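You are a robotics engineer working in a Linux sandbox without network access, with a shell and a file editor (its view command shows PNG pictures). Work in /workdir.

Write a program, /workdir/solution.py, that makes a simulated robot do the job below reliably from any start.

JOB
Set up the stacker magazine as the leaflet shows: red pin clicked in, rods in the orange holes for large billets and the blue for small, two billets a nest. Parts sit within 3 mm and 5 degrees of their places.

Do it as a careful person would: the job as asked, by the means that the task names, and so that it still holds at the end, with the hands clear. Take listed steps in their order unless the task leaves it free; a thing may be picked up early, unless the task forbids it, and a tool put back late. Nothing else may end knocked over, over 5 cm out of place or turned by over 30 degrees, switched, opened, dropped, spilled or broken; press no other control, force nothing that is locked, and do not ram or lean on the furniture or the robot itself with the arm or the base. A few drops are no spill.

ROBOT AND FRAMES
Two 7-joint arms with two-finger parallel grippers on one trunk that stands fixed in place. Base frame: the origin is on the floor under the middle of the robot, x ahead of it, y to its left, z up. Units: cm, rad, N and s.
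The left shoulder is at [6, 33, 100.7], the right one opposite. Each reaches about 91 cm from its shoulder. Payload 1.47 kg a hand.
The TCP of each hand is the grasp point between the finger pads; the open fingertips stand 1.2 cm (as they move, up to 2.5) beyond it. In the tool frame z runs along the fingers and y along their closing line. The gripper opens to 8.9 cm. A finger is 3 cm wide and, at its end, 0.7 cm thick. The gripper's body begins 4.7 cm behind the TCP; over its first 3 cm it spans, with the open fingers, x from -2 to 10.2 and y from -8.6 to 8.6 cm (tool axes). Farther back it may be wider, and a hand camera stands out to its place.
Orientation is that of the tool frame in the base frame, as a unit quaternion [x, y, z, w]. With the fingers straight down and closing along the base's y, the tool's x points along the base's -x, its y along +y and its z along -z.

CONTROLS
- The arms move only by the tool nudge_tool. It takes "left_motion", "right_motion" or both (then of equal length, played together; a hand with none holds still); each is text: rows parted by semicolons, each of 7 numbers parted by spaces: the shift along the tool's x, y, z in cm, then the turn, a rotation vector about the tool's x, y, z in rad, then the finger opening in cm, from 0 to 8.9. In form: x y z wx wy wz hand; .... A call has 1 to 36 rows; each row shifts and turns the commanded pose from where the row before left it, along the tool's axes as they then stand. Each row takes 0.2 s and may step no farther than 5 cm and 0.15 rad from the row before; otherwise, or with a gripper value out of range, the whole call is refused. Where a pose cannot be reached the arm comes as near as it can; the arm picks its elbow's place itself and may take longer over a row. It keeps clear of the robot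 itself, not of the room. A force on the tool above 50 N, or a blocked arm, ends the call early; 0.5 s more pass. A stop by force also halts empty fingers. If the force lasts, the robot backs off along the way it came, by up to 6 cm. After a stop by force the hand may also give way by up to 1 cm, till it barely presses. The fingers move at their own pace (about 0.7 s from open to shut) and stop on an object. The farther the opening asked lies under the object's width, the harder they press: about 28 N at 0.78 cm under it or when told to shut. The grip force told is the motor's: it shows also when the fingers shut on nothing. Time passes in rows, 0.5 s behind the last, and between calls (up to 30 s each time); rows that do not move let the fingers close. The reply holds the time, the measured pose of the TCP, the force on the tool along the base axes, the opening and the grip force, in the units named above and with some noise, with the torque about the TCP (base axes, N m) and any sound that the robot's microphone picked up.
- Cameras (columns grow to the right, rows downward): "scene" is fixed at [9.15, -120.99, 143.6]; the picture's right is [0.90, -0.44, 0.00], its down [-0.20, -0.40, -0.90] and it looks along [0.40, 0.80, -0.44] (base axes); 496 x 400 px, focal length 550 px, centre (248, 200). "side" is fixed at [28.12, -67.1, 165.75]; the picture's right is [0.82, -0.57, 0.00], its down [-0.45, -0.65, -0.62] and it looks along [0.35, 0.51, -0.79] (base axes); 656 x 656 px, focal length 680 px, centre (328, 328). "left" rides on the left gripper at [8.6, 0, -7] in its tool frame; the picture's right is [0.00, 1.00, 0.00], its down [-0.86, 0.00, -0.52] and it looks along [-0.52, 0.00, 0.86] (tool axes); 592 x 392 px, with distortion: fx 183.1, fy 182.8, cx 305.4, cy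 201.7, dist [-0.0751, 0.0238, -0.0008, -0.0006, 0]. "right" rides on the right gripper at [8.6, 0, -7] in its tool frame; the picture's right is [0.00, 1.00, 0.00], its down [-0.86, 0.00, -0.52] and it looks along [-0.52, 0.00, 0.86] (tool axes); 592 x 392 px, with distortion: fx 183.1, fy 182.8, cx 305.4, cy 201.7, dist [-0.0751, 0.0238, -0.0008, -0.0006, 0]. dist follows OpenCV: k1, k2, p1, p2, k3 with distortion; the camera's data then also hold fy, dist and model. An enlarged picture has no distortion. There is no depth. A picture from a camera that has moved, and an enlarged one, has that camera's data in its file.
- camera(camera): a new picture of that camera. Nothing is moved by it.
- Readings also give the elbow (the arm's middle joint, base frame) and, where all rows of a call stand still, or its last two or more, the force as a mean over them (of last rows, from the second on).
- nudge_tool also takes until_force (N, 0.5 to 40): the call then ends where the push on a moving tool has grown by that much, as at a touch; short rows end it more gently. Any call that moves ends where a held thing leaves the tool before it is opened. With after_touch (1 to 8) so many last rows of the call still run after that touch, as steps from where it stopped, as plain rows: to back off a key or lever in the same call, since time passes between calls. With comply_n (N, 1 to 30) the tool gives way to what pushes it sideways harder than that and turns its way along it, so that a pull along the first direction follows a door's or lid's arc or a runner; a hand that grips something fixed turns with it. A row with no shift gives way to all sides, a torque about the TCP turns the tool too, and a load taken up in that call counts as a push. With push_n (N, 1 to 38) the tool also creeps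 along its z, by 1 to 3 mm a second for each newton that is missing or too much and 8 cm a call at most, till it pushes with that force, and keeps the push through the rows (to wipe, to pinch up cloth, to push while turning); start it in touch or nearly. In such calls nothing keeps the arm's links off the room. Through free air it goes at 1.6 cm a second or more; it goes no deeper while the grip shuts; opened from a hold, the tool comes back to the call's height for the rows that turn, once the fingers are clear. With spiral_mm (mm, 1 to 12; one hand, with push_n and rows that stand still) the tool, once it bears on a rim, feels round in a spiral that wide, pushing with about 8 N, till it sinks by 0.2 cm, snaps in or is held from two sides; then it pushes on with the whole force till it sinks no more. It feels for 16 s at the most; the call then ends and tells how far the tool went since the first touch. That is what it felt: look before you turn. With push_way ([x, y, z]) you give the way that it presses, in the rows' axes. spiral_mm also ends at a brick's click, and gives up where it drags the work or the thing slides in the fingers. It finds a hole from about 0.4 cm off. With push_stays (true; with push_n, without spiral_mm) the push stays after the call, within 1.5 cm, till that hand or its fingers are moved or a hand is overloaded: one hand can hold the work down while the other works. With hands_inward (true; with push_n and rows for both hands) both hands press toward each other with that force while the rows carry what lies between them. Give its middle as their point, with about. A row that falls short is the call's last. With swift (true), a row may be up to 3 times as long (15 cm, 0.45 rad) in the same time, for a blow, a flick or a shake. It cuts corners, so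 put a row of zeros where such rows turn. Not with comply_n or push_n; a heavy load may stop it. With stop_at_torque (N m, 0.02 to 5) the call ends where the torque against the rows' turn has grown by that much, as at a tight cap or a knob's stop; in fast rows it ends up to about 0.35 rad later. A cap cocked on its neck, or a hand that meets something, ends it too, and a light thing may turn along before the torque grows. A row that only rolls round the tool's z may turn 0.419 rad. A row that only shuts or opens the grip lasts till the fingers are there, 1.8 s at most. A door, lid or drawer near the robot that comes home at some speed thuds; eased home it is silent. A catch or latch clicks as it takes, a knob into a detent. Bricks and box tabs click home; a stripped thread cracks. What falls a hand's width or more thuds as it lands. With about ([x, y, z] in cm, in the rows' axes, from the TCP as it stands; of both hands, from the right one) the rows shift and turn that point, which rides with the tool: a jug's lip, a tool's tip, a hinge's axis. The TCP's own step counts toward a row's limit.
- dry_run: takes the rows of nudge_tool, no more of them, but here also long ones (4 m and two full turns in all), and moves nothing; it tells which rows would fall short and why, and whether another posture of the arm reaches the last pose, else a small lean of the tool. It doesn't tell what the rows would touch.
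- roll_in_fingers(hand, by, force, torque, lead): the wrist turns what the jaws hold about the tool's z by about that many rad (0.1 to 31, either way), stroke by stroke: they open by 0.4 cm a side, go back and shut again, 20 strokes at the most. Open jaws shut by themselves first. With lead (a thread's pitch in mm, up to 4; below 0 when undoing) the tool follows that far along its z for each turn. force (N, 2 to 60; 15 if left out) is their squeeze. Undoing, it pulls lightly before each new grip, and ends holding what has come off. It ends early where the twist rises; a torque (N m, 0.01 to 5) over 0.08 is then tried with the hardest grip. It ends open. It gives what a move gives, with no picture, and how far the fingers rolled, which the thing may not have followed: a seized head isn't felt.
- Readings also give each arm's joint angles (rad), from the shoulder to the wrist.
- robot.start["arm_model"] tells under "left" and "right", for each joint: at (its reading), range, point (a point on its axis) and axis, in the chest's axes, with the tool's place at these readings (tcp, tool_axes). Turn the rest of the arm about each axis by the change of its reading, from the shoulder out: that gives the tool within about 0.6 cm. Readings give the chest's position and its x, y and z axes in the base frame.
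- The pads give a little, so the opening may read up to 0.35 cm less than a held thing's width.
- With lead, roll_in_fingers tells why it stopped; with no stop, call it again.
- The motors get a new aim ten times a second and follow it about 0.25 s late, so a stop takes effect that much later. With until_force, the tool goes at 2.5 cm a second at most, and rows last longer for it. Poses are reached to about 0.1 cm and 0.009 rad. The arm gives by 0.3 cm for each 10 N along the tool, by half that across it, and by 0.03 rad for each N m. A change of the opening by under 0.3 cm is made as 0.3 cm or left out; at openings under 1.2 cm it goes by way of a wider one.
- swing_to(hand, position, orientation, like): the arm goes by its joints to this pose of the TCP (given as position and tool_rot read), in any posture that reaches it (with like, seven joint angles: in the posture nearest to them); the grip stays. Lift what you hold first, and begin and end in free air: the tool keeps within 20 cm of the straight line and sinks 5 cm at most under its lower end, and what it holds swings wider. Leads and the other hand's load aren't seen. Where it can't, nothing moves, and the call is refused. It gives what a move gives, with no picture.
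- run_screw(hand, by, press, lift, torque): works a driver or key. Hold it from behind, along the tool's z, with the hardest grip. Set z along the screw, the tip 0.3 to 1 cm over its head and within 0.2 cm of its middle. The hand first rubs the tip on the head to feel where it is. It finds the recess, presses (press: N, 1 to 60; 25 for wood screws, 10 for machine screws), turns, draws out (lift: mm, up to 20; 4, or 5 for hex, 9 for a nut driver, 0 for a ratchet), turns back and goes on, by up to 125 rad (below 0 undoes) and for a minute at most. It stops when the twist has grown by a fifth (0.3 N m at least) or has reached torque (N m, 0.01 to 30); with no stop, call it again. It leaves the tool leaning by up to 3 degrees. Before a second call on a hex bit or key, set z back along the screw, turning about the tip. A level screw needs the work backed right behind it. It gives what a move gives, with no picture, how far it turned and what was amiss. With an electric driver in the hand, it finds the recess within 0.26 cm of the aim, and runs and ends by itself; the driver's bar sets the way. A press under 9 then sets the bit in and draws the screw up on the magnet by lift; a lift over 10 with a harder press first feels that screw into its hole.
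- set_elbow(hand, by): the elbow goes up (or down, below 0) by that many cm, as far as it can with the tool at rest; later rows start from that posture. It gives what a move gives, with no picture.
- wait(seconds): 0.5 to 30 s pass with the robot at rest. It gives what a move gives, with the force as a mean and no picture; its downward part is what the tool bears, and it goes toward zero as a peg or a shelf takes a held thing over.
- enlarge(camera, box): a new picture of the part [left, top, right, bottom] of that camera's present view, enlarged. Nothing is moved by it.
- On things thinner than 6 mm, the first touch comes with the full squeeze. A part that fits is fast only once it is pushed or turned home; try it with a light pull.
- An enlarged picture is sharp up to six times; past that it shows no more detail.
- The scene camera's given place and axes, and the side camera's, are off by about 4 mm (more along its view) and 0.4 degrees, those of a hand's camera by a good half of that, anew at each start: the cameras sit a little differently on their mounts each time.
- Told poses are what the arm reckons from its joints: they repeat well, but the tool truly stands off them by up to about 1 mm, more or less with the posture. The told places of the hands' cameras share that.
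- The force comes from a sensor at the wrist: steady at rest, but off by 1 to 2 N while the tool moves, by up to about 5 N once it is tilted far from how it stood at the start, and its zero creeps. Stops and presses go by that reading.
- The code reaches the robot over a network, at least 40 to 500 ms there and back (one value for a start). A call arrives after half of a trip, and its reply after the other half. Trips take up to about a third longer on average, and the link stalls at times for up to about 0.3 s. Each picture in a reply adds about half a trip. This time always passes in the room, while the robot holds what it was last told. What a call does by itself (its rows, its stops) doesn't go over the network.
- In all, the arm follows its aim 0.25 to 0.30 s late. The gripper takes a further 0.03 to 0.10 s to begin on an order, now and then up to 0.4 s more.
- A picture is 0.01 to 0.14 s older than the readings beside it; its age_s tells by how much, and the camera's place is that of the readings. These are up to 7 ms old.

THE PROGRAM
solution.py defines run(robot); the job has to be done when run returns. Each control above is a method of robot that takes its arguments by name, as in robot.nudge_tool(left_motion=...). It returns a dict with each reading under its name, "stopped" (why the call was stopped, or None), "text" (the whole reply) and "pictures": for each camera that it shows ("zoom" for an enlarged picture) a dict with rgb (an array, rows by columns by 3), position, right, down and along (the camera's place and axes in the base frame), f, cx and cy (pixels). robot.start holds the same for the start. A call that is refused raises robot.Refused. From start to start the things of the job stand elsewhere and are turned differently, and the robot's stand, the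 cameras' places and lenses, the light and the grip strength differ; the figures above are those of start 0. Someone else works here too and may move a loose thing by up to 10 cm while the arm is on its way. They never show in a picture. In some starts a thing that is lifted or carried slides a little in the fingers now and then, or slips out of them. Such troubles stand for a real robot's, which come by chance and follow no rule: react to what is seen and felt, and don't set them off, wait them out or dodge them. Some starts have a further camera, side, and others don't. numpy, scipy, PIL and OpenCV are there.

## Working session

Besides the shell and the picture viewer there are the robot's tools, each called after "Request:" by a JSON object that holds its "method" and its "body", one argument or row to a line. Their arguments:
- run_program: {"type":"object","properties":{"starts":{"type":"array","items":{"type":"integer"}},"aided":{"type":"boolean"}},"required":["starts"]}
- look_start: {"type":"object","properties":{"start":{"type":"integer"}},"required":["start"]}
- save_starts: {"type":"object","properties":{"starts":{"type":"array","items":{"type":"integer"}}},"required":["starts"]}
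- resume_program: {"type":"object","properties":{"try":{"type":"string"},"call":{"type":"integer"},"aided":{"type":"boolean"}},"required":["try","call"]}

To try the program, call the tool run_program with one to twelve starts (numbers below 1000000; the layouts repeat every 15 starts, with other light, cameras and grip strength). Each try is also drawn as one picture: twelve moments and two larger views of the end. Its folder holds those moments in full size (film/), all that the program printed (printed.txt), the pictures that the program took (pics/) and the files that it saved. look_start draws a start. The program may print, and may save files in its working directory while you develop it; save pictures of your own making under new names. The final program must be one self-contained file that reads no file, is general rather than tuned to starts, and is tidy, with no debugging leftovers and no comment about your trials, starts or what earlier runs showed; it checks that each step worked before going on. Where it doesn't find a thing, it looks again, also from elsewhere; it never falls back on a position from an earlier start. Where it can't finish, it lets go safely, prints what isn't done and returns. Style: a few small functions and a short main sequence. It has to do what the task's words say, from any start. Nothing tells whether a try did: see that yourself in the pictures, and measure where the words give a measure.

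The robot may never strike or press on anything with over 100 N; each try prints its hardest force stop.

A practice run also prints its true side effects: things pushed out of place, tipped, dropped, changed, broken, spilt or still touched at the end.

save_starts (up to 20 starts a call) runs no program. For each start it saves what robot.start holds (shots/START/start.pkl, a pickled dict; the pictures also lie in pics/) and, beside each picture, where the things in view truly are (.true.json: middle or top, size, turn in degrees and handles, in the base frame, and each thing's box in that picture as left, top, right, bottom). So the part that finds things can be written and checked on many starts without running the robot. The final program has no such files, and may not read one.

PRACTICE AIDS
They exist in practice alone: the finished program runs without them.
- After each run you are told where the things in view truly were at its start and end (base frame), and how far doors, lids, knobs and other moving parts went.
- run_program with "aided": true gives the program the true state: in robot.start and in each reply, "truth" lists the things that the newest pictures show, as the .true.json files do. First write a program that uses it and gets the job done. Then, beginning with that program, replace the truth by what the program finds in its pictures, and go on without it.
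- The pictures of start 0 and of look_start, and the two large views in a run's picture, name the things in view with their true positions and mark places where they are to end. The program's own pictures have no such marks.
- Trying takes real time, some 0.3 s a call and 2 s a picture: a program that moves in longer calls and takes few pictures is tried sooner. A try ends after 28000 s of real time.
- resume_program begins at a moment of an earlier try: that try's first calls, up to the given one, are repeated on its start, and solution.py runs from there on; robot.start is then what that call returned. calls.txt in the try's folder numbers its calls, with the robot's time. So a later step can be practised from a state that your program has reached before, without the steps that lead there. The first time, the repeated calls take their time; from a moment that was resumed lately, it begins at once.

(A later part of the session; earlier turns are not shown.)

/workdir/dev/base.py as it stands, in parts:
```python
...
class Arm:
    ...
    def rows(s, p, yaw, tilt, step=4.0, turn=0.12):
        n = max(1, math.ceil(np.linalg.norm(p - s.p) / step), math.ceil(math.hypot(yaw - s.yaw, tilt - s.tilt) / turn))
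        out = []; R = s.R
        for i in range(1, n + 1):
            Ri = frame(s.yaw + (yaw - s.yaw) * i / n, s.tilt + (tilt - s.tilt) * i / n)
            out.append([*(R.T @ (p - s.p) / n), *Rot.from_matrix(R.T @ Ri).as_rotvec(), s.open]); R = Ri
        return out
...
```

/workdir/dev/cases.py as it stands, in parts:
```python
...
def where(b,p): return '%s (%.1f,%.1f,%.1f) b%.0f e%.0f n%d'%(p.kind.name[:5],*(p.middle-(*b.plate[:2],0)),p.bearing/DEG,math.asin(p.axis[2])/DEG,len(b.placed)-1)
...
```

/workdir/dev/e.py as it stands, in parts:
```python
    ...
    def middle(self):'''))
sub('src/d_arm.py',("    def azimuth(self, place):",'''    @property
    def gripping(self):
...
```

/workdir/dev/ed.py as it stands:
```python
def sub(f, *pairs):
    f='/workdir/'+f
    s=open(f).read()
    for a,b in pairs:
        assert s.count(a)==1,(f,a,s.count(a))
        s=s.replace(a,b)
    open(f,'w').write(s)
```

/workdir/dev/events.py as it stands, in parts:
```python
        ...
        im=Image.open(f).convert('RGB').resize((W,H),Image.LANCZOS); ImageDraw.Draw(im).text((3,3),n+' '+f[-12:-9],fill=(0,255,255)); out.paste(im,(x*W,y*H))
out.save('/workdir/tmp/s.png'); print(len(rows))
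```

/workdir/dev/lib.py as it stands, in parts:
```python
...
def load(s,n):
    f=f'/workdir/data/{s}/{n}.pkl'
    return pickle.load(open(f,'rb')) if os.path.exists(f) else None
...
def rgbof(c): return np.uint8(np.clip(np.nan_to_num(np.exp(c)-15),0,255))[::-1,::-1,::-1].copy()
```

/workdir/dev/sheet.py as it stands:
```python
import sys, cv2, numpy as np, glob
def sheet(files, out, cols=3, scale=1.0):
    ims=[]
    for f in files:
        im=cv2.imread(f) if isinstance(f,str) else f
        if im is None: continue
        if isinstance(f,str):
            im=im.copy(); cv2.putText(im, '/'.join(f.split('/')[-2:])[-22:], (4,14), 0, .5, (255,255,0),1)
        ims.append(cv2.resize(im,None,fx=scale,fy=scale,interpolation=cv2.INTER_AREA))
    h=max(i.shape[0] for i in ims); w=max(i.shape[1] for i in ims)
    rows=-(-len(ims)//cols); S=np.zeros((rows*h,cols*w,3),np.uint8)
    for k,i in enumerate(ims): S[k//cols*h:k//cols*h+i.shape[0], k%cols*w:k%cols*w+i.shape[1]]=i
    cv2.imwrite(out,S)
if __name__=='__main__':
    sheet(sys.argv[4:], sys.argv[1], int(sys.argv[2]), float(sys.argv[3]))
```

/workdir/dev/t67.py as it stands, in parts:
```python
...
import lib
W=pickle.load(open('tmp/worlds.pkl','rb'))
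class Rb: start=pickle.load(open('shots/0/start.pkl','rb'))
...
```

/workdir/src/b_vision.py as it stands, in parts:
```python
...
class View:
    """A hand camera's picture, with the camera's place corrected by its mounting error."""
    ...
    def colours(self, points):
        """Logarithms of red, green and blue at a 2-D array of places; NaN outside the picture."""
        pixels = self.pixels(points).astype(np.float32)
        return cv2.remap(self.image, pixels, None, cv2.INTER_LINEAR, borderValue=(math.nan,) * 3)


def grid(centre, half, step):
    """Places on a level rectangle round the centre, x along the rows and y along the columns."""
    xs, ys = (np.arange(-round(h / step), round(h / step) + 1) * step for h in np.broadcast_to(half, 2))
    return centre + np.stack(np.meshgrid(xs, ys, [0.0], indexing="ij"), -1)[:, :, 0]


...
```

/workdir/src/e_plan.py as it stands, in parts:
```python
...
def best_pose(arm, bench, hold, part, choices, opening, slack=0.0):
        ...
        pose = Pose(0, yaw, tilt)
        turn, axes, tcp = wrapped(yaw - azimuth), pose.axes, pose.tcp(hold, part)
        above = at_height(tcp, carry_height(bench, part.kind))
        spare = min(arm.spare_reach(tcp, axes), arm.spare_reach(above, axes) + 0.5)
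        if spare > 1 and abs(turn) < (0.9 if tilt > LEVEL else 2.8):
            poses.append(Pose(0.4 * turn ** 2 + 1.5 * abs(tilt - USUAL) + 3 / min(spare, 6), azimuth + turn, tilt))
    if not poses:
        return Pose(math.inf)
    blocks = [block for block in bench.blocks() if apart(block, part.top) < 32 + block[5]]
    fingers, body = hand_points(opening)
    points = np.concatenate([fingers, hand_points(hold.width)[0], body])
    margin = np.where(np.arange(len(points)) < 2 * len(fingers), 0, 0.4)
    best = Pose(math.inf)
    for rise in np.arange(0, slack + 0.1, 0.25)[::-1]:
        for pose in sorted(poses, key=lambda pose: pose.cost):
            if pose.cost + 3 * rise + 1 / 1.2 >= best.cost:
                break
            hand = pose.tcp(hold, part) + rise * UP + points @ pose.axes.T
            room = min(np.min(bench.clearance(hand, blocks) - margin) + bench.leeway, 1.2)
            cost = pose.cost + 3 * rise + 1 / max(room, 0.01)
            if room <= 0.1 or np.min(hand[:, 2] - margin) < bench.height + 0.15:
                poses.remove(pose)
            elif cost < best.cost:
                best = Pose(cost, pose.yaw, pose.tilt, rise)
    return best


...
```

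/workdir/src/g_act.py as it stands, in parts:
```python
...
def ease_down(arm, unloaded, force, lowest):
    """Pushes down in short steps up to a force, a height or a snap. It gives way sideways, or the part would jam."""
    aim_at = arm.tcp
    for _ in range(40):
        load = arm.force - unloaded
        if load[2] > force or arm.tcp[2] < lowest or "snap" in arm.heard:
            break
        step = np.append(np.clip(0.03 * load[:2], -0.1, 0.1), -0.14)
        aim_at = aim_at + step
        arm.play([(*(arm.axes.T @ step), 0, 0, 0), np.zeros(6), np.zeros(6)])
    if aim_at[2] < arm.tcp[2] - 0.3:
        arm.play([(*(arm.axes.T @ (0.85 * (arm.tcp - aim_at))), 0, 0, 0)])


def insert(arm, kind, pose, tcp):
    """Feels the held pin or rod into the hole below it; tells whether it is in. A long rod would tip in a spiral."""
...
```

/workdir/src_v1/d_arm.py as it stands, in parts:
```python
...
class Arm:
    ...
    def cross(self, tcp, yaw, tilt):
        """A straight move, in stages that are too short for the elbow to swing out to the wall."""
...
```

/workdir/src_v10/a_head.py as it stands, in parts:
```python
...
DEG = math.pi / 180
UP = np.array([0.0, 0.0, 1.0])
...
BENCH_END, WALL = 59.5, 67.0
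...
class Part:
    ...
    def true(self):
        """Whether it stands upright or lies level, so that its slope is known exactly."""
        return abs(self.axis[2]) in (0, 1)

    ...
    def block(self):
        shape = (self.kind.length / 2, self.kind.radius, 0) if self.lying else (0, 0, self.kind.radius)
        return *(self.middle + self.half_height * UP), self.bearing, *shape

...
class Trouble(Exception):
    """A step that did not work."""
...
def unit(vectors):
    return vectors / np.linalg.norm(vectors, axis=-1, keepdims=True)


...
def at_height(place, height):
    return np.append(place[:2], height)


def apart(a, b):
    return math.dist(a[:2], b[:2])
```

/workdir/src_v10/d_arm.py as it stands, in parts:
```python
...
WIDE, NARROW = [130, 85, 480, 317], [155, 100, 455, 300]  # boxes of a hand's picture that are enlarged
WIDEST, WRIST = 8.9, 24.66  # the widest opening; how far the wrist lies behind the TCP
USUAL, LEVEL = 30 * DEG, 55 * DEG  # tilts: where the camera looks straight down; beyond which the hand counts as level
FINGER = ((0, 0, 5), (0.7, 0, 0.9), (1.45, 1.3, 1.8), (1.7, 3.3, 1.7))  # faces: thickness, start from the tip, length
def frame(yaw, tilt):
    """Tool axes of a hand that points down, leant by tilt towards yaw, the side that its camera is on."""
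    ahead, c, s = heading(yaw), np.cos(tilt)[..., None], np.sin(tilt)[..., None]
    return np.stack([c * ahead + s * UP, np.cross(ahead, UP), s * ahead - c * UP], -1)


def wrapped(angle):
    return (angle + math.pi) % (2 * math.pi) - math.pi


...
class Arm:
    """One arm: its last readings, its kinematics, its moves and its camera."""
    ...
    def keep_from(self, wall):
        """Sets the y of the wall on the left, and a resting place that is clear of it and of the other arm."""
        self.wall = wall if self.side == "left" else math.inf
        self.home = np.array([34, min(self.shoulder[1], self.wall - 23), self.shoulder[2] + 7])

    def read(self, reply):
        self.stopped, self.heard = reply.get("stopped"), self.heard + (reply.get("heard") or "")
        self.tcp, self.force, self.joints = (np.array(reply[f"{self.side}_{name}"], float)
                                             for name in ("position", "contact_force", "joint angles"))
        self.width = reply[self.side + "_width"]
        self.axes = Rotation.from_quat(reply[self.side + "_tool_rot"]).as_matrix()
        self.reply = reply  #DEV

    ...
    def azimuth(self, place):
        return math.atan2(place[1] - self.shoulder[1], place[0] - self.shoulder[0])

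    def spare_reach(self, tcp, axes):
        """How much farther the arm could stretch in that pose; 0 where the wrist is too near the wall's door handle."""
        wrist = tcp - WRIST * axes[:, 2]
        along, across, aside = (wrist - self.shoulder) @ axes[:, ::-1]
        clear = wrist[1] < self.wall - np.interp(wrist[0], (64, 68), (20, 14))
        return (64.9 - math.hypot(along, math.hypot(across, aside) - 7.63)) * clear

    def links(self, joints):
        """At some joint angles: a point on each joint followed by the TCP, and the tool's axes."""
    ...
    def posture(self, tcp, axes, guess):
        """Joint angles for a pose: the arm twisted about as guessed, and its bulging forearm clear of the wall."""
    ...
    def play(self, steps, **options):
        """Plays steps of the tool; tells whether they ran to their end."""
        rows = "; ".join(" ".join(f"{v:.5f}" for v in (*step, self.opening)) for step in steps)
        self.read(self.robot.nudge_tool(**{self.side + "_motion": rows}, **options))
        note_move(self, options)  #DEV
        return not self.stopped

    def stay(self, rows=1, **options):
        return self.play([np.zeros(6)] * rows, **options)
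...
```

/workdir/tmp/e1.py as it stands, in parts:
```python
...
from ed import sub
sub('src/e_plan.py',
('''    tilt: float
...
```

```bash
cd /workdir; cat dev/lib.py; cat dev/devtail.py; ls runs/046_start427 | head; grep -n "^51[2-9]\|^ *51[2-9]" runs/046_start427/calls.txt | cut -c1-400
```

```text
import glob, pickle, json, os, sys, time
sys.path.insert(0,'/workdir/dev')
from sheet import sheet
for f in sorted(glob.glob('/workdir/src/*.py')): exec(compile(open(f).read(), f, 'exec'))
def note(*a): pass
def note_move(*a): pass
np.set_printoptions(precision=3, suppress=True, linewidth=170)
def load(s,n):
    f=f'/workdir/data/{s}/{n}.pkl'
    return pickle.load(open(f,'rb')) if os.path.exists(f) else None
def truth(s): return json.load(open(f'/workdir/data/{s}/truth.json'))
def gray(a,lo=0,hi=1): return cv2.cvtColor(np.uint8(np.clip((a[::-1,::-1]-lo)/(hi-lo),0,1)*255),cv2.COLOR_GRAY2BGR)
def rgbof(c): return np.uint8(np.clip(np.nan_to_num(np.exp(c)-15),0,255))[::-1,::-1,::-1].copy()


import pickle as _pickle, time as _time, json as _json
np.set_printoptions(precision=2, suppress=True, linewidth=200)
_S = dict(n=0, calls=0, t0=_time.time(), truth={})
def note(*a): print(*[round(float(x), 2) if isinstance(x, (float, np.floating)) else x for x in a], file=open('log.txt', 'a'))
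def note_move(arm, options):
    r = arm.reply
    extra = [l.replace('; the commanded pose', '|').split('|')[0] for l in r['text'].split('\n') if not l.startswith(('left_', 'right_', 'chest', 't:', 'stops so far'))]
    import re
    extra = [e for e in (re.sub(r'(left|right) joints allow a turn.*?\]', '', l) for l in extra) if e.strip()]
    held = []
    for t in r.get('truth') or []:
        c = np.array(t['centre'])
        if np.linalg.norm(c - arm.tcp) < 7 and arm.width > arm.opening + 0.3 and abs((arm.axes.T @ (c - arm.tcp))[1]) < 0.8 and apart(c, arm.tcp) < 2.5 + 3 * (t.get('tilt', 0) > 45):
            held += ['HELD', arm.axes.T @ (c - arm.tcp), 'tilt', t.get('tilt')]
    note('      #%d t%.0f %s' % (_S['calls'], r['t'], arm.side[0]), arm.tcp, 'y%.0f t%.0f w%.2f/%.1f' % (math.atan2(arm.axes[0, 1], -arm.axes[1, 1]) / DEG, math.atan2(arm.axes[2, 0], -arm.axes[2, 2]) / DEG, arm.width, arm.opening), 'F', np.array(r[arm.side + '_contact_force']).round(0), {k: v for k, v in options.items() if k != 'push_way'} or '', 'E%.0f' % r[arm.side + '_elbow'][1], *held, *extra)
def note_shot(arm, shot):
    _pickle.dump(dict(shot, t=arm.reply['t'], mount=arm.mount, tcp=arm.tcp, tool=arm.axes, side=arm.side, width=arm.width, truth=_S.get('last')), open('s%03d.pkl' % _S['calls'], 'wb'))
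    note('      #%d shot' % _S['calls'], arm.side)
def note_plan(m, goal):
    note('MOVE', m.arm.side, m.part.kind.name, m.part.top, 'y%.0f t%.0f' % (m.taking.yaw / DEG, m.taking.tilt / DEG), 'w', m.hold.width, '->', m.place.top, 'y%.0f t%.0f rise %.1f' % (m.putting.yaw / DEG, m.putting.tilt / DEG, m.putting.rise), 'cost', m.cost, '' if m.place is goal else 'STAGE', 'real %.0f' % (_time.time() - _S['t0']))
class Recorder:
    def __init__(self, robot):
        self._r = robot; self.start = dict(robot.start); self.Refused = robot.Refused
        if 'arm_model' not in self.start: self.start['arm_model'] = _MODEL
    def __getattr__(self, name):
        def call(**kw):
            _S['calls'] += 1
            r = getattr(self._r, name)(**kw)
            if r.get('truth'): _S['last'] = r['truth']
            return r
        return call
_MODEL = {'left': {'at': [0.64315, -0.40841, -0.27053, 2.12319, -0.10559, 1.4118, -2.73144], 'range': [[-3.05433, 3.05433], [-2.02458, 2.05949], [-3.05433, 3.05433], [-0.05236, 3.15905], [-3.05433, 3.05433], [-1.65806, 3.10669], [-3.05433, 3.05433]], 'point': [[6.0, 33.0, 0.0], [6.0, 33.0, 0.0], [-3.31, 39.98, 26.89], [1.24, 38.32, 28.9], [33.69, 25.09, 31.18], [33.69, 25.09, 31.18], [40.68, 22.03, 21.5]], 'axis': [[0.0, 0.0, -1.0], [0.5997, 0.8002, 0.0], [0.3178, -0.2382, -0.9177], [0.3816, 0.9182, -0.1062], [-0.9056, 0.3944, 0.1557], [0.399, 0.9169, -0.002], [-0.0017, 0.0029, 1.0]], 'slides': [False, False, False, False, False, False, False], 'tcp': [40.7, 21.99, 6.52], 'tool_axes': [[-1.0, 0.0003, -0.0017], [0.0003, 1.0, -0.0029], [0.0017, -0.0029, -1.0]]}, 'right': {'at': [1.0177, -0.48956, -0.37123, 2.12599, -0.17261, 1.47829, -2.4398], 'range': [[-3.05433, 3.05433], [-2.02458, 2.05949], [-3.05433, 3.05433], [-0.05236, 3.15905], [-3.05433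, 3.05433], [-1.65806, 3.10669], [-3.05433, 3.05433]], 'point': [[6.0, -33.0, 0.0], [6.0, -33.0, 0.0], [-1.24, -44.73, 25.86], [2.65, -42.05, 28.16], [30.07, -20.56, 32.59], [30.07, -20.56, 32.59], [35.87, -15.65, 22.88]], 'axis': [[0.0, 0.0, 1.0], [-0.8509, 0.5253, 0.0], [-0.2471, -0.4002, 0.8825], [-0.6247, 0.762, 0.1706], [0.7597, 0.6436, -0.0927], [-0.6465, 0.763, -0.0004], [0.0, -0.0005, -1.0]], 'slides': [False, False, False, False, False, False, False], 'tcp': [35.87, -15.66, 7.9], 'tool_axes': [[-1.0, -0.0011, 0.0], [-0.0011, 1.0, -0.0005], [0.0, -0.0005, -1.0]]}}

def truth_off(part):
    for t in _S.get('last') or []:
        if math.dist(t['centre'], part.middle) < 1.5: return 'truth', t['centre']
    return ''
_survey = survey
def survey(arms, bench):
    views = _survey(arms, bench)
    T = {tuple(np.round(t['centre'])): t for v in views for t in _TR.get(id(v.shot), [])}
    odd = [(t['name'][:5], t['centre'], 'b%.0f' % (t['yaw'] + 90), t['tilt']) for t in T.values() if 3 < t.get('tilt', 0) < 177]
    note('SURVEYED', len(views), 'missing', [bench.missing(k) for k in KINDS], 'odd', odd)
    _pickle.dump(dict(plate=bench.plate, rack=bench.rack, leaflet=bench.leaflet, loose=[(p.kind.name, p.top, p.axis) for p in bench.loose], placed=[(p.kind.name, p.top, p.axis) for p in bench.placed], truth=list(T.values())), open('b%03d.pkl' % _S['calls'], 'wb'))
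    return views
_TR = {}
_note_shot = note_shot
def note_shot(arm, shot):
    _TR[id(shot)] = _S.get('last') or []; _note_shot(arm, shot)
b048.pkl
b131.pkl
b222.pkl
b319.pkl
b430.pkl
b487.pkl
bench.pkl
calls.txt
film
film.png
512:512 973.2 s swing_to
513:513 975.2 s swing_to
514:514 976.1 s nudge_tool
515:515 976.2 s enlarge
516:516 977.5 s nudge_tool
517:517 982.4 s nudge_tool
518:518 984.5 s nudge_tool
519:519 985.8 s nudge_tool
```

```bash
cd /workdir; cat > dev/t68.py <<'E'
from lib import *
class Rb: start=pickle.load(open('shots/0/start.pkl','rb'))
arms=[Arm(Rb,'left'),Arm(Rb,'right')]
b=pickle.load(open('runs/046_start427/bench.pkl','rb'))
for a in arms: a.keep_from(b['plate'][1]+WALL)
def post(a,tcp,yaw,tilt):
    axes=frame(yaw,tilt); az=a.azimuth(tcp-WRIST*axes[:,2])
    guess=[-a.sign*az,0.3,0,1.8,0,1.3-1.6*tilt,a.sign*wrapped(yaw-az)]
    q=a.posture(tcp,axes,guess); pts,_=a.links(q)
    return q,pts,axes,az
for tcp,yaw,tilt in (((73.6,.65,82.6),-22,75),((73.6,.65,82.6),-50,75),((73.6,.65,82.6),10,75),((73.6,.65,82.6),-22,60),((73.6,.65,77),-22,55),((73.6,.65,77),20,55),((73.6,.65,77),-22,45),((60,-10,77),-22,65),((60,20,77),-22,55)):
    tcp=np.array(tcp,float)
    q,pts,axes,az=post(arms[0],tcp,yaw*DEG,tilt*DEG)
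    print(tcp,yaw,tilt,'az %.0f'%(az/DEG),q.round(2),'elbow',pts[3].round(1),'j6',pts[5].round(1),'tool',(axes.T@(pts[5]-tcp)).round(1))
    print('     billet in tool frame',(axes.T@(np.array([54.9,12.4,78])-tcp)).round(1))
E
cd dev; python - <<'E'
import os; os.chdir('/workdir'); import sys; sys.path.insert(0,'dev'); exec(open('dev/t68.py').read())
E
cat /workdir/dev/geom.py | head -40; grep -l "forearm leant\|leant on" /workdir/runs/*/log.txt
```

```text
[73.6   0.65 82.6 ] -22 75 az -27 [ 0.49  1.08 -0.    1.64  0.13 -0.9  -0.05] elbow [ 31.   19.7 109.9] j6 [49.5 10.  81.6] tool [ -7.6   0.4 -24.7]
     billet in tool frame [-10.1  -3.9 -19.8]
[73.6   0.65 82.6 ] -50 75 az -15 [ 0.28  1.21 -0.14  1.33 -0.85 -0.94  0.56] elbow [ 34.3  25.6 106.2] j6 [60.3 22.8 82.8] tool [ -6.4  -4.1 -24.7]
     billet in tool frame [ -9.9   6.8 -19.1]
[73.6   0.65 82.6 ] 10 75 az -40 [ 0.63  1.45  0.37  0.8   1.07 -1.06 -1.  ] elbow [28.9 14.1 99.3] j6 [ 50.2 -10.   85. ] tool [ -4.1   6.4 -24.7]
     billet in tool frame [ -8.7 -14.8 -14.6]
[73.6   0.65 82.6 ] -22 60 az -27 [ 0.52  0.91 -0.05  1.72  0.14 -0.54 -0.04] elbow [ 29.   20.  114.5] j6 [50.2  9.8 88.4] tool [ -7.6   0.3 -24.7]
     billet in tool frame [-14.9  -3.9 -16.5]
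[73.6   0.65 77.  ] -22 55 az -27 [ 0.53  1.02 -0.06  1.64  0.13 -0.48 -0.01] elbow [ 30.1  19.4 111.6] j6 [50.8  9.8 84.9] tool [ -7.6   0.1 -24.7]
     billet in tool frame [-11.7  -3.9 -18.4]
[73.6   0.65 77.  ] 20 55 az -39 [ 0.92  1.08 -0.52  1.34 -0.96  0.47  1.93] elbow [ 25.1  12.3 110.4] j6 [53.6  1.  93.3] tool [  2.6  -7.1 -24.7]
     billet in tool frame [ -7.  -17.4 -11.7]
[73.6   0.65 77.  ] -22 45 az -27 [ 0.54  0.95 -0.1   1.61  0.05 -0.2   0.08] elbow [ 29.4  19.6 113.4] j6 [52.7  9.8 89.1] tool [ -7.6  -0.6 -24.7]
     billet in tool frame [-14.7  -3.9 -16.1]
[ 60. -10.  77.] -22 65 az -46 [ 0.88  1.04 -0.02  1.79  0.58 -0.86 -0.16] elbow [ 23.9  11.5 110.9] j6 [35.9 -1.6 80.6] tool [ -7.5   1.2 -24.7]
     billet in tool frame [ -4.6 -18.9 -12.3]
[60. 20. 77.] -22 55 az -9 [ 0.09  0.73  0.04  2.41 -0.25 -0.95 -0.03] elbow [ 29.3  30.8 119.1] j6 [37.1 29.  84.9] tool [ -7.6   0.2 -24.7]
     billet in tool frame [-0.3  9.  -2.1]
exec(open('/workdir/dev/lib.py').read())
rows=[]
for run in glob.glob('runs/022_*'):
    P=pickle.load(open(run+'/bench.pkl','rb'))['plate']; T=np.array([72,round(P[1]-0.5)+0.5,77.2,0])
    seen={}
    for f in sorted(glob.glob(run+'/s*.pkl')):
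        for t in pickle.load(open(f,'rb'))['truth'] or []:
            if t['name']=='guide rod' and abs(t['centre'][2]-79.7)<.06 and t['tilt']<4:
                c=np.array(t['centre'][:2])-T[:2]; k=int(np.argmin([np.linalg.norm(c-p) for p,_ in RINGS])); seen.setdefault(k,set()).add((*c.round(2),t['tilt']))
    for k,v in seen.items():
        for c in v: rows.append((k,*c))
R=np.array(rows)
for k in sorted(set(R[:,0])):
    m=R[R[:,0]==k]; print(int(k),RINGS[int(k)][0],len(m),m[:,1:3].mean(0),m[:,1:3].std(0),'tilt max',m[:,3].max())
/workdir/runs/007_start30/log.txt
/workdir/runs/014_start38/log.txt
/workdir/runs/015_start38/log.txt
/workdir/runs/046_start427/log.txt
```

```bash
cd /workdir; cat dev/ed.py; cp -r src src_v11a; python - <<'E'
import sys; sys.path.insert(0,'dev')
from ed import sub
sub('src/d_arm.py',
('''WIDEST, WRIST = 8.9, 24.66  # the widest opening; how far the wrist lies behind the TCP
''','''WIDEST = 8.9  # of the fingers
WRIST, WRIST_ASIDE, WRIST_RADIUS = 24.66, 7.63, 4.6  # how far its axle lies behind and beside the TCP; its housing
'''),
('''math.hypot(across, aside) - 7.63)) * clear
''','''math.hypot(across, aside) - WRIST_ASIDE)) * clear

    def wrist_axle(self, tcp, axes):
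        """Points along the wrist's axle. It hangs below a level hand, and slants where that points past the elbow."""
        behind = tcp - WRIST * axes[:, 2]
        axle = unit(np.cross(axes[:, 2], (self.shoulder - behind) / 2 + 15 * UP))
        aside = np.cross(axes[:, 2], axle)
        return behind - math.copysign(WRIST_ASIDE, aside[2]) * aside + np.outer(np.linspace(-6, 6, 5), axle)
'''),
('''        self.read(self.robot.nudge_tool(**{self.side + "_motion": rows}, **options))
''','''        try:
            self.read(self.robot.nudge_tool(**{self.side + "_motion": rows}, **options))
        except self.robot.Refused as refusal:
            raise Trouble(f"a move of the {self.side} hand was refused") from refusal
'''))
sub('src/e_plan.py',
('apart(block, part.top) < 32 + block[5]','apart(block, part.top) < 36 + block[5]'),
('''    margin = np.where(np.arange(len(points)) < 2 * len(fingers), 0, 0.4)
''','''    margin = np.repeat((0, 0.4, WRIST_RADIUS), (2 * len(fingers), len(body), 5))
'''),
('''            hand = pose.tcp(hold, part) + rise * UP + points @ pose.axes.T
''','''            tcp, axes = pose.tcp(hold, part) + rise * UP, pose.axes
            hand = np.concatenate([tcp + points @ axes.T, arm.wrist_axle(tcp, axes)])
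'''))
sub('src/g_act.py',
('''        load = arm.force - unloaded
        if load[2] > force or arm.tcp[2] < lowest or "snap" in arm.heard:
            break
''','''        load, blocked = arm.force - unloaded, arm.tcp[2] - aim_at[2] > 0.5 + 0.06 * force
        if load[2] > force or blocked or arm.tcp[2] < lowest or "snap" in arm.heard:
            break
'''),
('''        arm.play([(*(arm.axes.T @ step), 0, 0, 0), np.zeros(6), np.zeros(6)])
''','''        if not arm.play([(*(arm.axes.T @ step), 0, 0, 0), np.zeros(6), np.zeros(6)]):
            return
'''))
E
cat >> dev/t68.py <<'E'
    ax=arms[0].wrist_axle(tcp,axes); print('     model centre',ax[2].round(1),'axle',unit(ax[-1]-ax[0]).round(2),'true axle',unit(np.cross(axes[:,2],pts[5]-tcp)).round(2))
E
python dev/t68.py; nproc
```

```text
def sub(f, *pairs):
    f='/workdir/'+f
    s=open(f).read()
    for a,b in pairs:
        assert s.count(a)==1,(f,a,s.count(a))
        s=s.replace(a,b)
    open(f,'w').write(s)
[73.6   0.65 82.6 ] -22 75 az -27 [ 0.49  1.08 -0.    1.64  0.13 -0.9  -0.05] elbow [ 31.   19.7 109.9] j6 [49.5 10.  81.6] tool [ -7.6   0.4 -24.7]
     billet in tool frame [-10.1  -3.9 -19.8]
     model centre [49.2  9.1 81.7] axle [-0.33 -0.93  0.16] true axle [ 0.36  0.93 -0.05]
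[73.6   0.65 82.6 ] -50 75 az -15 [ 0.28  1.21 -0.14  1.33 -0.85 -0.94  0.56] elbow [ 34.3  25.6 106.2] j6 [60.3 22.8 82.8] tool [ -6.4  -4.1 -24.7]
     billet in tool frame [ -9.9   6.8 -19.1]
     model centre [61.7 23.5 84. ] axle [-0.64 -0.29 -0.71] true axle [0.74 0.44 0.52]
[73.6   0.65 82.6 ] 10 75 az -40 [ 0.63  1.45  0.37  0.8   1.07 -1.06 -1.  ] elbow [28.9 14.1 99.3] j6 [ 50.2 -10.   85. ] tool [ -4.1   6.4 -24.7]
     billet in tool frame [ -8.7 -14.8 -14.6]
     model centre [50.1 -9.8 84.7] axle [ 0.31 -0.53  0.79] true axle [-0.31  0.49 -0.81]
[73.6   0.65 82.6 ] -22 60 az -27 [ 0.52  0.91 -0.05  1.72  0.14 -0.54 -0.04] elbow [ 29.   20.  114.5] j6 [50.2  9.8 88.4] tool [ -7.6   0.3 -24.7]
     billet in tool frame [-14.9  -3.9 -16.5]
     model centre [49.3  4.4 90.5] axle [ 0.09 -0.76  0.64] true axle [ 0.36  0.93 -0.03]
[73.6   0.65 77.  ] -22 55 az -27 [ 0.53  1.02 -0.06  1.64  0.13 -0.48 -0.01] elbow [ 30.1  19.4 111.6] j6 [50.8  9.8 84.9] tool [ -7.6   0.1 -24.7]
     billet in tool frame [-11.7  -3.9 -18.4]
     model centre [51.2  1.7 89.7] axle [ 0.43 -0.42  0.8 ] true axle [ 0.37  0.93 -0.01]
[73.6   0.65 77.  ] 20 55 az -39 [ 0.92  1.08 -0.52  1.34 -0.96  0.47  1.93] elbow [ 25.1  12.3 110.4] j6 [53.6  1.  93.3] tool [  2.6  -7.1 -24.7]
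     billet in tool frame [ -7.  -17.4 -11.7]
     model centre [ 56.1 -13.6  89.6] axle [ 0.61 -0.05  0.79] true axle [ 0.62 -0.14  0.77]
[73.6   0.65 77.  ] -22 45 az -27 [ 0.54  0.95 -0.1   1.61  0.05 -0.2   0.08] elbow [ 29.4  19.6 113.4] j6 [52.7  9.8 89.1] tool [ -7.6  -0.6 -24.7]
     billet in tool frame [-14.7  -3.9 -16.1]
     model centre [53.5 11.2 89.3] axle [0.55 0.81 0.21] true axle [0.43 0.9  0.06]
[ 60. -10.  77.] -22 65 az -46 [ 0.88  1.04 -0.02  1.79  0.58 -0.86 -0.16] elbow [ 23.9  11.5 110.9] j6 [35.9 -1.6 80.6] tool [ -7.5   1.2 -24.7]
     billet in tool frame [ -4.6 -18.9 -12.3]
     model centre [35.1 -5.6 82.4] axle [-0.   -0.78  0.62] true axle [ 0.31  0.94 -0.15]
[60. 20. 77.] -22 55 az -9 [ 0.09  0.73  0.04  2.41 -0.25 -0.95 -0.03] elbow [ 29.3  30.8 119.1] j6 [37.1 29.  84.9] tool [ -7.6   0.2 -24.7]
     billet in tool frame [-0.3  9.  -2.1]
     model centre [39.4 32.8 85.9] axle [-0.6  -0.66 -0.45] true axle [ 0.36  0.93 -0.02]
2
```

```bash
cd /workdir; cat > dev/t69.py <<'E'
from lib import *
class Rb: start=pickle.load(open('shots/0/start.pkl','rb'))
arms=[Arm(Rb,'left'),Arm(Rb,'right')]
rng=np.random.default_rng(0); rows=[]
for i in range(300):
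    a=arms[i%2]; a.keep_from(rng.uniform(50,80))
    tcp=np.array([rng.uniform(58,78),rng.uniform(-25,25)+10*a.sign,rng.uniform(76,84)]); tilt=rng.choice([55,65,75,75])*DEG
    yaw=a.azimuth(tcp)+rng.uniform(-.9,.9); axes=frame(yaw,tilt)
    if min(a.spare_reach(tcp,axes),a.spare_reach(at_height(tcp,94.8),axes)+.5)<1: continue
    az=a.azimuth(tcp-WRIST*axes[:,2]); guess=[-a.sign*az,0.3,0,1.8,0,1.3-1.6*tilt,a.sign*wrapped(yaw-az)]
    q=a.posture(at_height(tcp,94.8),axes,guess); q=a.posture(tcp,axes,q); pts,_=a.links(q)
    ax=unit(np.cross(axes[:,2],pts[5]-tcp)); true=pts[5]+np.outer(np.linspace(-6,6,5),ax)
    out=[tilt/DEG,true[:,2].min()]
    for h in (15,22,30,45,1e4):
        behind=tcp-WRIST*axes[:,2]; axle=unit(np.cross(axes[:,2],(a.shoulder-behind)/2+h*UP)); aside=np.cross(axes[:,2],axle)
        m=behind-math.copysign(7.63,aside[2])*aside+np.outer(np.linspace(-6,6,5),axle)
        low=true[true[:,2].argmin()]
        out+=[m[:,2].min()-true[:,2].min(),np.linalg.norm(m-low,axis=1).min()]
    rows.append(out)
R=np.array(rows)
for t in (55,65,75):
    r=R[np.abs(R[:,0]-t)<1]; print(t,len(r))
    for k,h in enumerate((15,22,30,45,'inf')): print('  ',h,'dz pct',np.percentile(r[:,2+2*k],[5,50,95,100]),'dist',np.percentile(r[:,3+2*k],[50,90,100]))
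E
python dev/t69.py
```

```text
55 85
   15 dz pct [-9.948 -1.593  2.033  2.875] dist [11.215 17.283 17.31 ]
   22 dz pct [-10.5    -1.441   0.284   0.96 ] dist [ 8.592 16.602 16.806]
   30 dz pct [-10.54   -1.231  -0.066  -0.013] dist [ 6.159 15.68  15.999]
   45 dz pct [-10.42   -0.838   0.279   0.439] dist [ 3.371 14.377 14.762]
   inf dz pct [-8.87  -0.019  1.606  1.662] dist [ 2.364 10.955 12.26 ]
65 56
   15 dz pct [-9.494 -1.559  0.705  0.812] dist [ 5.85  16.65  17.031]
   22 dz pct [-10.005  -1.278   0.126   0.153] dist [ 3.717 15.873 16.271]
   30 dz pct [-10.218  -1.011  -0.033  -0.026] dist [ 2.369 14.923 15.402]
   45 dz pct [-10.175  -0.652   0.128   0.22 ] dist [ 1.498 13.588 14.212]
   inf dz pct [-8.375  0.203  1.835  1.841] dist [ 1.6    9.175 10.786]
75 147
   15 dz pct [-2.081 -0.702  0.207  0.323] dist [ 3.165  4.825 11.56 ]
   22 dz pct [-2.42  -0.598 -0.022  0.07 ] dist [ 1.841  3.601 10.585]
   30 dz pct [-2.537 -0.429  0.     0.312] dist [1.494 2.688 9.7  ]
   45 dz pct [-2.425 -0.232  0.279  0.678] dist [1.187 2.005 8.573]
   inf dz pct [-0.552  0.772  1.932  1.968] dist [1.5   2.332 5.741]
```

```bash
cd /workdir; python - <<'E'
import sys; sys.path.insert(0,'dev')
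from ed import sub
sub('src/d_arm.py',
('''(self.shoulder - behind) / 2 + 15 * UP))''','''self.shoulder + 90 * UP - behind))'''),
('''It hangs below a level hand, and slants where that points past the elbow.''','''It hangs below a level hand, and slants as the hand turns from the arm's line.'''))
E
(python dev/t66.py 0 40 > tmp/a.txt & python dev/t66.py 1 40 > tmp/b.txt; wait); sort -n tmp/a.txt tmp/b.txt | cut -c1-170
```

```text
0 15 [77. 37. 75.] b38 l t-15 d2.8 goal c9.0 1s
1 16 [59.  9. 75.] b73 l t-15 d1.1 goal c6.0 2s
2 17 [71. 32. 77.] b68 l t-15 d1.1 goal c9.7 1s
3 18 [58. 10. 75.] b172 r t-15 d1.1 goal c7.1 2s
4 19 [69. 40. 75.] b29 l t-15 d1.1 goal c8.6 1s
5 20 [56. 13. 75.] b147 r t-15 d1.1 goal c6.5 2s
6 21 [82. 26. 77.] b63 l t-25 d1.1 goal c15.9 1s
7 22 [63. 54. 75.] b2 l t-15 d4.5 goal c9.0 1s
8 23 [82. -6. 75.] b104 NONE 0s
9 24 [74. 37. 75.] b130 l t-15 d2.8 goal c7.7 1s
10 25 [69. -6. 78.] b68 NONE 1s
11 26 [59. 38. 75.] b25 l t-15 d1.1 goal c5.1 1s
12 27 [58. 46. 75.] b129 l t-25 d4.5 goal c15.5 1s
13 28 [57. 33. 75.] b41 l t-15 d1.1 goal c9.4 1s
14 29 [74. 17. 75.] b26 NONE 1s
15 15 [77.  5. 78.] b16 NONE 1s
16 16 [67. -8. 78.] b125 r t-15 d2.8 goal c9.8 1s
17 17 [72. 32. 77.] b6 l t30 d1.1 lie c6.2 | r t-15 d1.1 goal c5.9 11s
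18 18 [63. 27. 77.] b147 l t-15 d1.1 goal c10.5 1s
19 19 [72. 26. 77.] b43 l t20 d1.1 lie c6.8 | r t-15 d2.8 goal c6.1 10s
20 20 [77. -8. 78.] b119 NONE 1s
21 21 [72. 45. 75.] b152 l t20 d1.1 lie c3.4 | r t-15 d2.8 goal c6.1 9s
22 22 [60. 11. 75.] b55 l t-15 d1.1 goal c12.8 2s
23 23 [ 72. -17.  78.] b41 r t-15 d1.1 goal c11.0 1s
24 24 [66. 18. 77.] b2 NONE 1s
25 25 [55. -2. 75.] b132 r t-15 d1.1 goal c5.8 2s
26 26 [69.  5. 78.] b166 r t-15 d1.1 goal c10.6 1s
27 27 [80. 40. 77.] b4 l t-15 d2.8 goal c18.1 1s
28 28 [79. 24. 77.] b12 l t-15 d2.8 goal c12.4 1s
29 29 [58. -7. 75.] b142 r t-15 d1.1 goal c6.5 2s
30 15 [67. -8. 78.] b33 l t-15 d1.1 goal c10.8 1s
31 16 [60. 40. 75.] b109 l t-15 d1.1 goal c7.7 1s
32 17 [74. 45. 75.] b168 l t20 d1.1 lie c3.6 | r t-15 d1.1 goal c5.9 11s
33 18 [70. 36. 75.] b92 l t-15 d2.8 goal c6.8 1s
34 19 [79. 15. 75.] b167 NONE 1s
35 20 [67. 43. 75.] b161 l t-15 d4.5 goal c7.9 1s
36 21 [66. 41. 75.] b145 l t-15 d2.8 goal c20.1 1s
37 22 [73. 10. 78.] b73 l t-15 d2.8 goal c13.2 1s
38 23 [ 59. -20.  75.] b85 r t-15 d2.8 goal c6.5 1s
39 24 [61. 38. 75.] b60 l t-15 d1.1 goal c7.1 1s
```

```bash
cd /workdir; sed -i "s#for f in sorted(glob.glob('/workdir/src/\*.py'))#for f in sorted(glob.glob('/workdir/'+os.environ.get('SRC','src')+'/*.py'))#" dev/lib.py; (SRC=src_v11a python dev/t66.py 0 40 > tmp/c.txt & SRC=src_v11a python dev/t66.py 1 40 > tmp/d.txt; wait); diff <(sort -n tmp/c.txt tmp/d.txt | sed 's/ [0-9]*s$//') <(sort -n tmp/a.txt tmp/b.txt| sed 's/ [0-9]*s$//') | grep '^[<>]' | cut -c1-120 | sort -k2,2n -s; (python dev/t6.py $(seq 15 29) > tmp/a6.txt & SRC=src_v11a python dev/t6.py $(seq 15 29) > tmp/b6.txt; wait); diff <(cut -d' ' -f1,2,3,7- tmp/a6.txt) <(cut -d' ' -f1,2,3,7- tmp/b6.txt) | cut -c1-250; cut -c1-30 tmp/a6.txt | head -3
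```

```text
< 4 19 [69. 40. 75.] b29 l t-15 d1.1 goal c8.3
> 4 19 [69. 40. 75.] b29 l t-15 d1.1 goal c8.6
< 7 22 [63. 54. 75.] b2 l t-15 d4.5 goal c8.8
> 7 22 [63. 54. 75.] b2 l t-15 d4.5 goal c9.0
< 9 24 [74. 37. 75.] b130 l t-15 d2.8 goal c7.5
> 9 24 [74. 37. 75.] b130 l t-15 d2.8 goal c7.7
< 12 27 [58. 46. 75.] b129 l t-15 d4.5 goal c9.4
> 12 27 [58. 46. 75.] b129 l t-25 d4.5 goal c15.5
< 18 18 [63. 27. 77.] b147 l t-15 d4.5 goal c10.2
> 18 18 [63. 27. 77.] b147 l t-15 d1.1 goal c10.5
< 19 19 [72. 26. 77.] b43 l t-15 d4.5 goal c14.8
> 19 19 [72. 26. 77.] b43 l t20 d1.1 lie c6.8 | r t-15 d2.8 goal c6.1
< 29 29 [58. -7. 75.] b142 r t-15 d2.8 goal c6.4
> 29 29 [58. -7. 75.] b142 r t-15 d1.1 goal c6.5
< 32 17 [74. 45. 75.] b168 l t-15 d4.5 goal c9.4
> 32 17 [74. 45. 75.] b168 l t20 d1.1 lie c3.6 | r t-15 d1.1 goal c5.9
< 36 21 [66. 41. 75.] b145 l t-15 d2.8 goal c12.2
> 36 21 [66. 41. 75.] b145 l t-15 d2.8 goal c20.1
8c8
< 22 rack 44 p:l t0 y0 c4.7>t0 y-39 c4.4 r0.2 STAGE w4.7 [67.  4.] -135 | p:l t-25 y-135 c7.4>t65 y-15 c2.3 | llllllllllllllllllrr
---
> 22 rack 44 p:l t0 y0 c4.7>t0 y-39 c4.4 r0.2 STAGE w4.7 [67.  4.] -135 | p:l t-15 y-135 c7.1>t75 y-30 c2.5 | llllllllllllllllllrr
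11,12c11,12
< 25 rack 24 p:l t5 y-48 c2.8>t5 y45 c3.2 STAGE w1.0 [59. -3.] 45 | p:l t-15 y45 c3.6>t75 y-30 c3.1 | llllllllllrlllrrrrrr
< 26 rack 24 p:l t55 y-24 c6.2>t55 y-45 c3.9 r0.2 STAGE w2.4 [ 67. -13.] 135 | p:r t-25 y135 c7.6>t65 y30 c2.3 | lrllllllllrlllrrrrrr
---
> 25 rack 24 p:l t20 y-48 c1.9>t20 y-0 c2.3 STAGE w1.0 [60. -5.] 0 | p:r t-15 y0 c2.9>t75 y8 c2.6 | lrllllllllrlllrrrrrr
> 26 rack 24 p:r t-15 y156 c10.8>t75 y0 c3.2 | rllllllllrlllrrrrrr
15c15
< 29 rack 29 p:l t15 y-0 c5.3>t15 y-27 c2.1 STAGE w4.8 [56. -5.] -135 | p:l t-15 y-135 c3.7>t75 y-23 c2.6 | llllllllllllllrrlrrr
---
> 29 rack 29 p:l t15 y-0 c5.3>t15 y-27 c2.1 STAGE w4.8 [56. -5.] -135 | p:l t-15 y-135 c3.7>t75 y-45 c2.6 | llllllllllllllrrlrrr
15 rack 24 20s worst 4 p:l t30
16 rack 24 17s worst 3 p:l t20
17 rack 29 18s worst 5 p:r t20
```

```bash
cd /workdir; grep -n "MOVE\|TROUBLE\|DROP\|FOUND\|SURVEYED\|DIG\|NOT DONE" runs/046_start424/log.txt | cut -c1-250 | tail -45
```

```text
885:DIG [72.53 -6.08 77.77] [array([70.19, -6.71, 84.17]), array([ 70.15, -10.3 ,  84.17])]
891:MOVE left rod [70.29 -6.73 84.17] y-8 t40 w 1.2 -> [76.96 28.58 83.37] y-1 t40 rise 0.0 cost 0.35  real 2738
917:MOVE right rod [ 70.26 -10.38  84.17] y-1 t40 w 1.2 -> [63.16 28.58 83.37] y44 t40 rise 0.0 cost -3.8  real 2773
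938:MOVE right rod [69.14 -9.04 77.77] y-139 t-15 w 1.2 -> [63.16 19.38 83.37] y44 t75 rise 0.0 cost 11.33  real 2804
946:TROUBLE a rod was lost in lifting
989:FOUND rod 0.92 [70.79 -3.81 77.77] b-144 e0
990:FOUND rod 0.69 [68.99 -6.48 80.87] b80 e61
992:SURVEYED 12 missing [0, 0, 0, 0] odd [('guide', [70.7, -3.9, 77.8], 'b216', 90), ('guide', [66.9, -4.8, 77.8], 'b236', 90)]
995:MOVE right rod [69.38 -4.34 84.81] y80 t45 w 1.2 -> [ 60.57 -19.57  74.57] y-45 t-16 rise 0.5 cost 7.07 STAGE real 3070
1000:TROUBLE the fingers missed a rod
1042:FOUND rod 0.94 [70.88 -3.85 77.77] b-144 e0
1043:FOUND rod 0.69 [69.07 -6.49 80.88] b80 e62
1045:SURVEYED 12 missing [0, 0, 0, 0] odd [('guide', [70.7, -3.9, 77.8], 'b216', 90), ('guide', [66.9, -4.8, 77.8], 'b236', 90)]
1048:MOVE right rod [69.45 -4.39 84.85] y80 t45 w 1.2 -> [ 60.57 -19.57  74.57] y-45 t-17 rise 0.5 cost 8.43 STAGE real 3322
1053:TROUBLE the fingers missed a rod
1095:FOUND rod 0.94 [70.89 -3.84 77.77] b-145 e0
1096:FOUND rod 0.69 [73.05 -0.87 77.77] b-126 e0
1098:SURVEYED 12 missing [0, 0, 0, 0] odd [('guide', [70.7, -3.9, 77.8], 'b216', 90), ('guide', [66.9, -4.8, 77.8], 'b236', 90)]
1099:DIG [73.05 -0.87 77.77] [array([75.4 ,  2.94, 84.17]), array([72.04, -0.36, 84.17])]
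1103:MOVE left rod [75.31  3.06 84.17] y-53 t30 w 1.2 -> [67.76 28.58 83.37] y-1 t30 rise 0.0 cost -5.04  real 3576
1108:TROUBLE a rod has been moved
1149:FOUND rod 0.94 [70.89 -3.92 77.77] b-146 e0
1150:FOUND rod 0.78 [75.26  3.08 79.67] b0 e90
1151:FOUND rod 0.71 [69.   -6.56 80.99] b79 e61
1153:SURVEYED 12 missing [0, 0, 0, 0] odd [('guide', [70.7, -3.9, 77.8], 'b216', 90), ('guide', [66.9, -4.8, 77.8], 'b236', 90)]
1156:MOVE right rod [69.42 -4.45 84.94] y55 t45 w 1.2 -> [ 60.57 -19.57  74.57] y-45 t-18 rise 0.5 cost 9.5 STAGE real 3754
1161:TROUBLE the fingers missed a rod
1203:FOUND rod 0.94 [70.9  -3.82 77.77] b-144 e0
1204:FOUND rod 0.69 [72.86 -0.89 77.77] b-125 e0
1206:SURVEYED 12 missing [0, 0, 0, 0] odd [('guide', [70.7, -3.9, 77.8], 'b216', 90), ('guide', [66.9, -4.8, 77.8], 'b236', 90)]
1207:DIG [72.86 -0.89 77.77] [array([72.04, -0.36, 84.17]), array([68.73,  3.01, 84.17]), array([75.4 ,  2.94, 84.17])]
1211:MOVE left rod [71.96 -0.29 84.17] y-38 t30 w 1.2 -> [67.76 28.58 83.37] y-1 t30 rise 0.0 cost -4.68  real 3927
1216:TROUBLE a rod has been moved
1257:FOUND rod 0.93 [70.96 -3.95 77.77] b-145 e0
1258:FOUND rod 0.77 [72.16 -0.52 79.67] b0 e90
1259:FOUND rod 0.69 [69.11 -6.53 80.85] b79 e63
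1261:SURVEYED 12 missing [0, 0, 0, 0] odd [('guide', [70.7, -3.9, 77.8], 'b216', 90), ('guide', [66.9, -4.8, 77.8], 'b236', 90)]
1264:MOVE right rod [69.5  -4.51 84.85] y55 t55 w 1.2 -> [ 60.57 -19.57  74.57] y-45 t-10 rise 0.5 cost 9.88 STAGE real 4123
1269:TROUBLE the fingers missed a rod
1313:FOUND rod 0.95 [70.86 -3.81 77.77] b-145 e0
1314:FOUND rod 0.7 [71.94  0.83 77.77] b89 e0
1316:SURVEYED 12 missing [0, 0, 0, 0] odd [('guide', [70.7, -3.9, 77.8], 'b216', 90), ('guide', [66.9, -4.8, 77.8], 'b236', 90)]
1320:MOVE right rod [67.2  -6.42 77.77] y11 t5 w 1.2 -> [ 54.2  -19.57  74.57] y45 t5 rise 0.0 cost 15.16 STAGE real 4340
1324:TROUBLE the fingers missed a rod
1325:NOT DONE still to go in: 4 x rod, 4 x large billet, 2 x small billet
```

```bash
cd /workdir; cat > dev/t70.py <<'E'
from lib import *
ims=[]
for s in (412,419,423,424,427,435):
    fs=sorted(glob.glob(f'runs/046_start{s}/s*.pkl'))
    b=pickle.load(open(f'runs/046_start{s}/bench.pkl','rb'))
    sh=pickle.load(open(fs[0],'rb')); v=View(sh,np.zeros(6))
    pl=grid(np.array([60,sh['tcp'][1],74.0]),(20,25),0.1)
    im=rgbof(v.colours(pl))
    for x in (45,50,55):
        r=int((80-x)*10); cv2.line(im,(0,r),(40,r),(0,0,255),1); cv2.putText(im,str(x),(42,r+4),0,.4,(0,0,255))
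    cv2.putText(im,'%d %s'%(s,b['plate'].round(1)),(5,15),0,.45,(0,0,255)); ims.append(im)
cv2.imwrite('tmp/s.png',np.vstack([np.hstack(ims[:3]),np.hstack(ims[3:])]))
W=pickle.load(open('tmp/worlds.pkl','rb'))
for s,w in W.items(): print(s,w['plate'].round(1),[q[:2].round(0).tolist() for n,q in w['billets']])
E
python dev/t70.py
```

```text
15 [71.9 -8.5 77.2  0. ] [[55.0, -40.0], [55.0, -30.0], [67.0, -36.0], [84.0, -40.0], [64.0, -55.0], [57.0, -16.0]]
16 [72.  -8.4 77.2  0. ] [[69.0, -42.0], [55.0, -19.0], [75.0, -33.0], [83.0, -46.0], [60.0, -28.0], [72.0, -52.0]]
17 [72.  -3.5 77.2  0. ] [[69.0, -46.0], [62.0, -30.0], [84.0, -11.0], [55.0, -16.0], [53.0, -30.0], [81.0, -24.0]]
18 [71.9 -8.5 77.2  0. ] [[58.0, -12.0], [56.0, -26.0], [69.0, -56.0], [55.0, -42.0], [84.0, -43.0], [77.0, -36.0]]
19 [72.  -8.5 77.2  0. ] [[55.0, -8.0], [60.0, -42.0], [66.0, -34.0], [56.0, -25.0], [62.0, -9.0], [78.0, -42.0]]
20 [71.9 -3.5 77.2  0. ] [[69.0, -44.0], [66.0, -29.0], [59.0, -19.0], [84.0, -29.0], [58.0, -37.0], [56.0, -10.0]]
21 [72.  -3.6 77.2 -0. ] [[77.0, -39.0], [58.0, -39.0], [71.0, -30.0], [58.0, -54.0], [70.0, -52.0], [89.0, -30.0]]
22 [72.1 11.4 77.2  0. ] [[55.0, 13.0], [68.0, -14.0], [79.0, -39.0], [55.0, -1.0], [63.0, -23.0], [71.0, -22.0]]
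23 [ 72.  -18.6  77.2   0. ] [[62.0, -50.0], [55.0, -26.0], [75.0, -53.0], [91.0, -45.0], [71.0, -45.0], [66.0, -61.0]]
24 [71.9 -8.7 77.2 -0. ] [[56.0, -35.0], [85.0, -40.0], [76.0, -41.0], [55.0, -24.0], [65.0, -49.0], [78.0, -60.0]]
25 [72.  -8.6 77.2  0. ] [[62.0, -56.0], [65.0, -33.0], [84.0, -41.0], [57.0, -20.0], [54.0, -10.0], [76.0, -52.0]]
26 [72.1 -8.5 77.2  0. ] [[62.0, -38.0], [61.0, -53.0], [85.0, -54.0], [72.0, -35.0], [59.0, -44.0], [60.0, -11.0]]
27 [71.9  1.5 77.2  0. ] [[49.0, -30.0], [74.0, -36.0], [86.0, -3.0], [75.0, -25.0], [58.0, -37.0], [88.0, -27.0]]
28 [ 72.  -13.6  77.2   0. ] [[72.0, -43.0], [84.0, -43.0], [56.0, -40.0], [59.0, -52.0], [59.0, -11.0], [56.0, -22.0]]
29 [72.  -3.5 77.2 -0. ] [[67.0, -38.0], [71.0, -47.0], [62.0, -28.0], [56.0, -16.0], [53.0, -35.0], [54.0, 2.0]]
```

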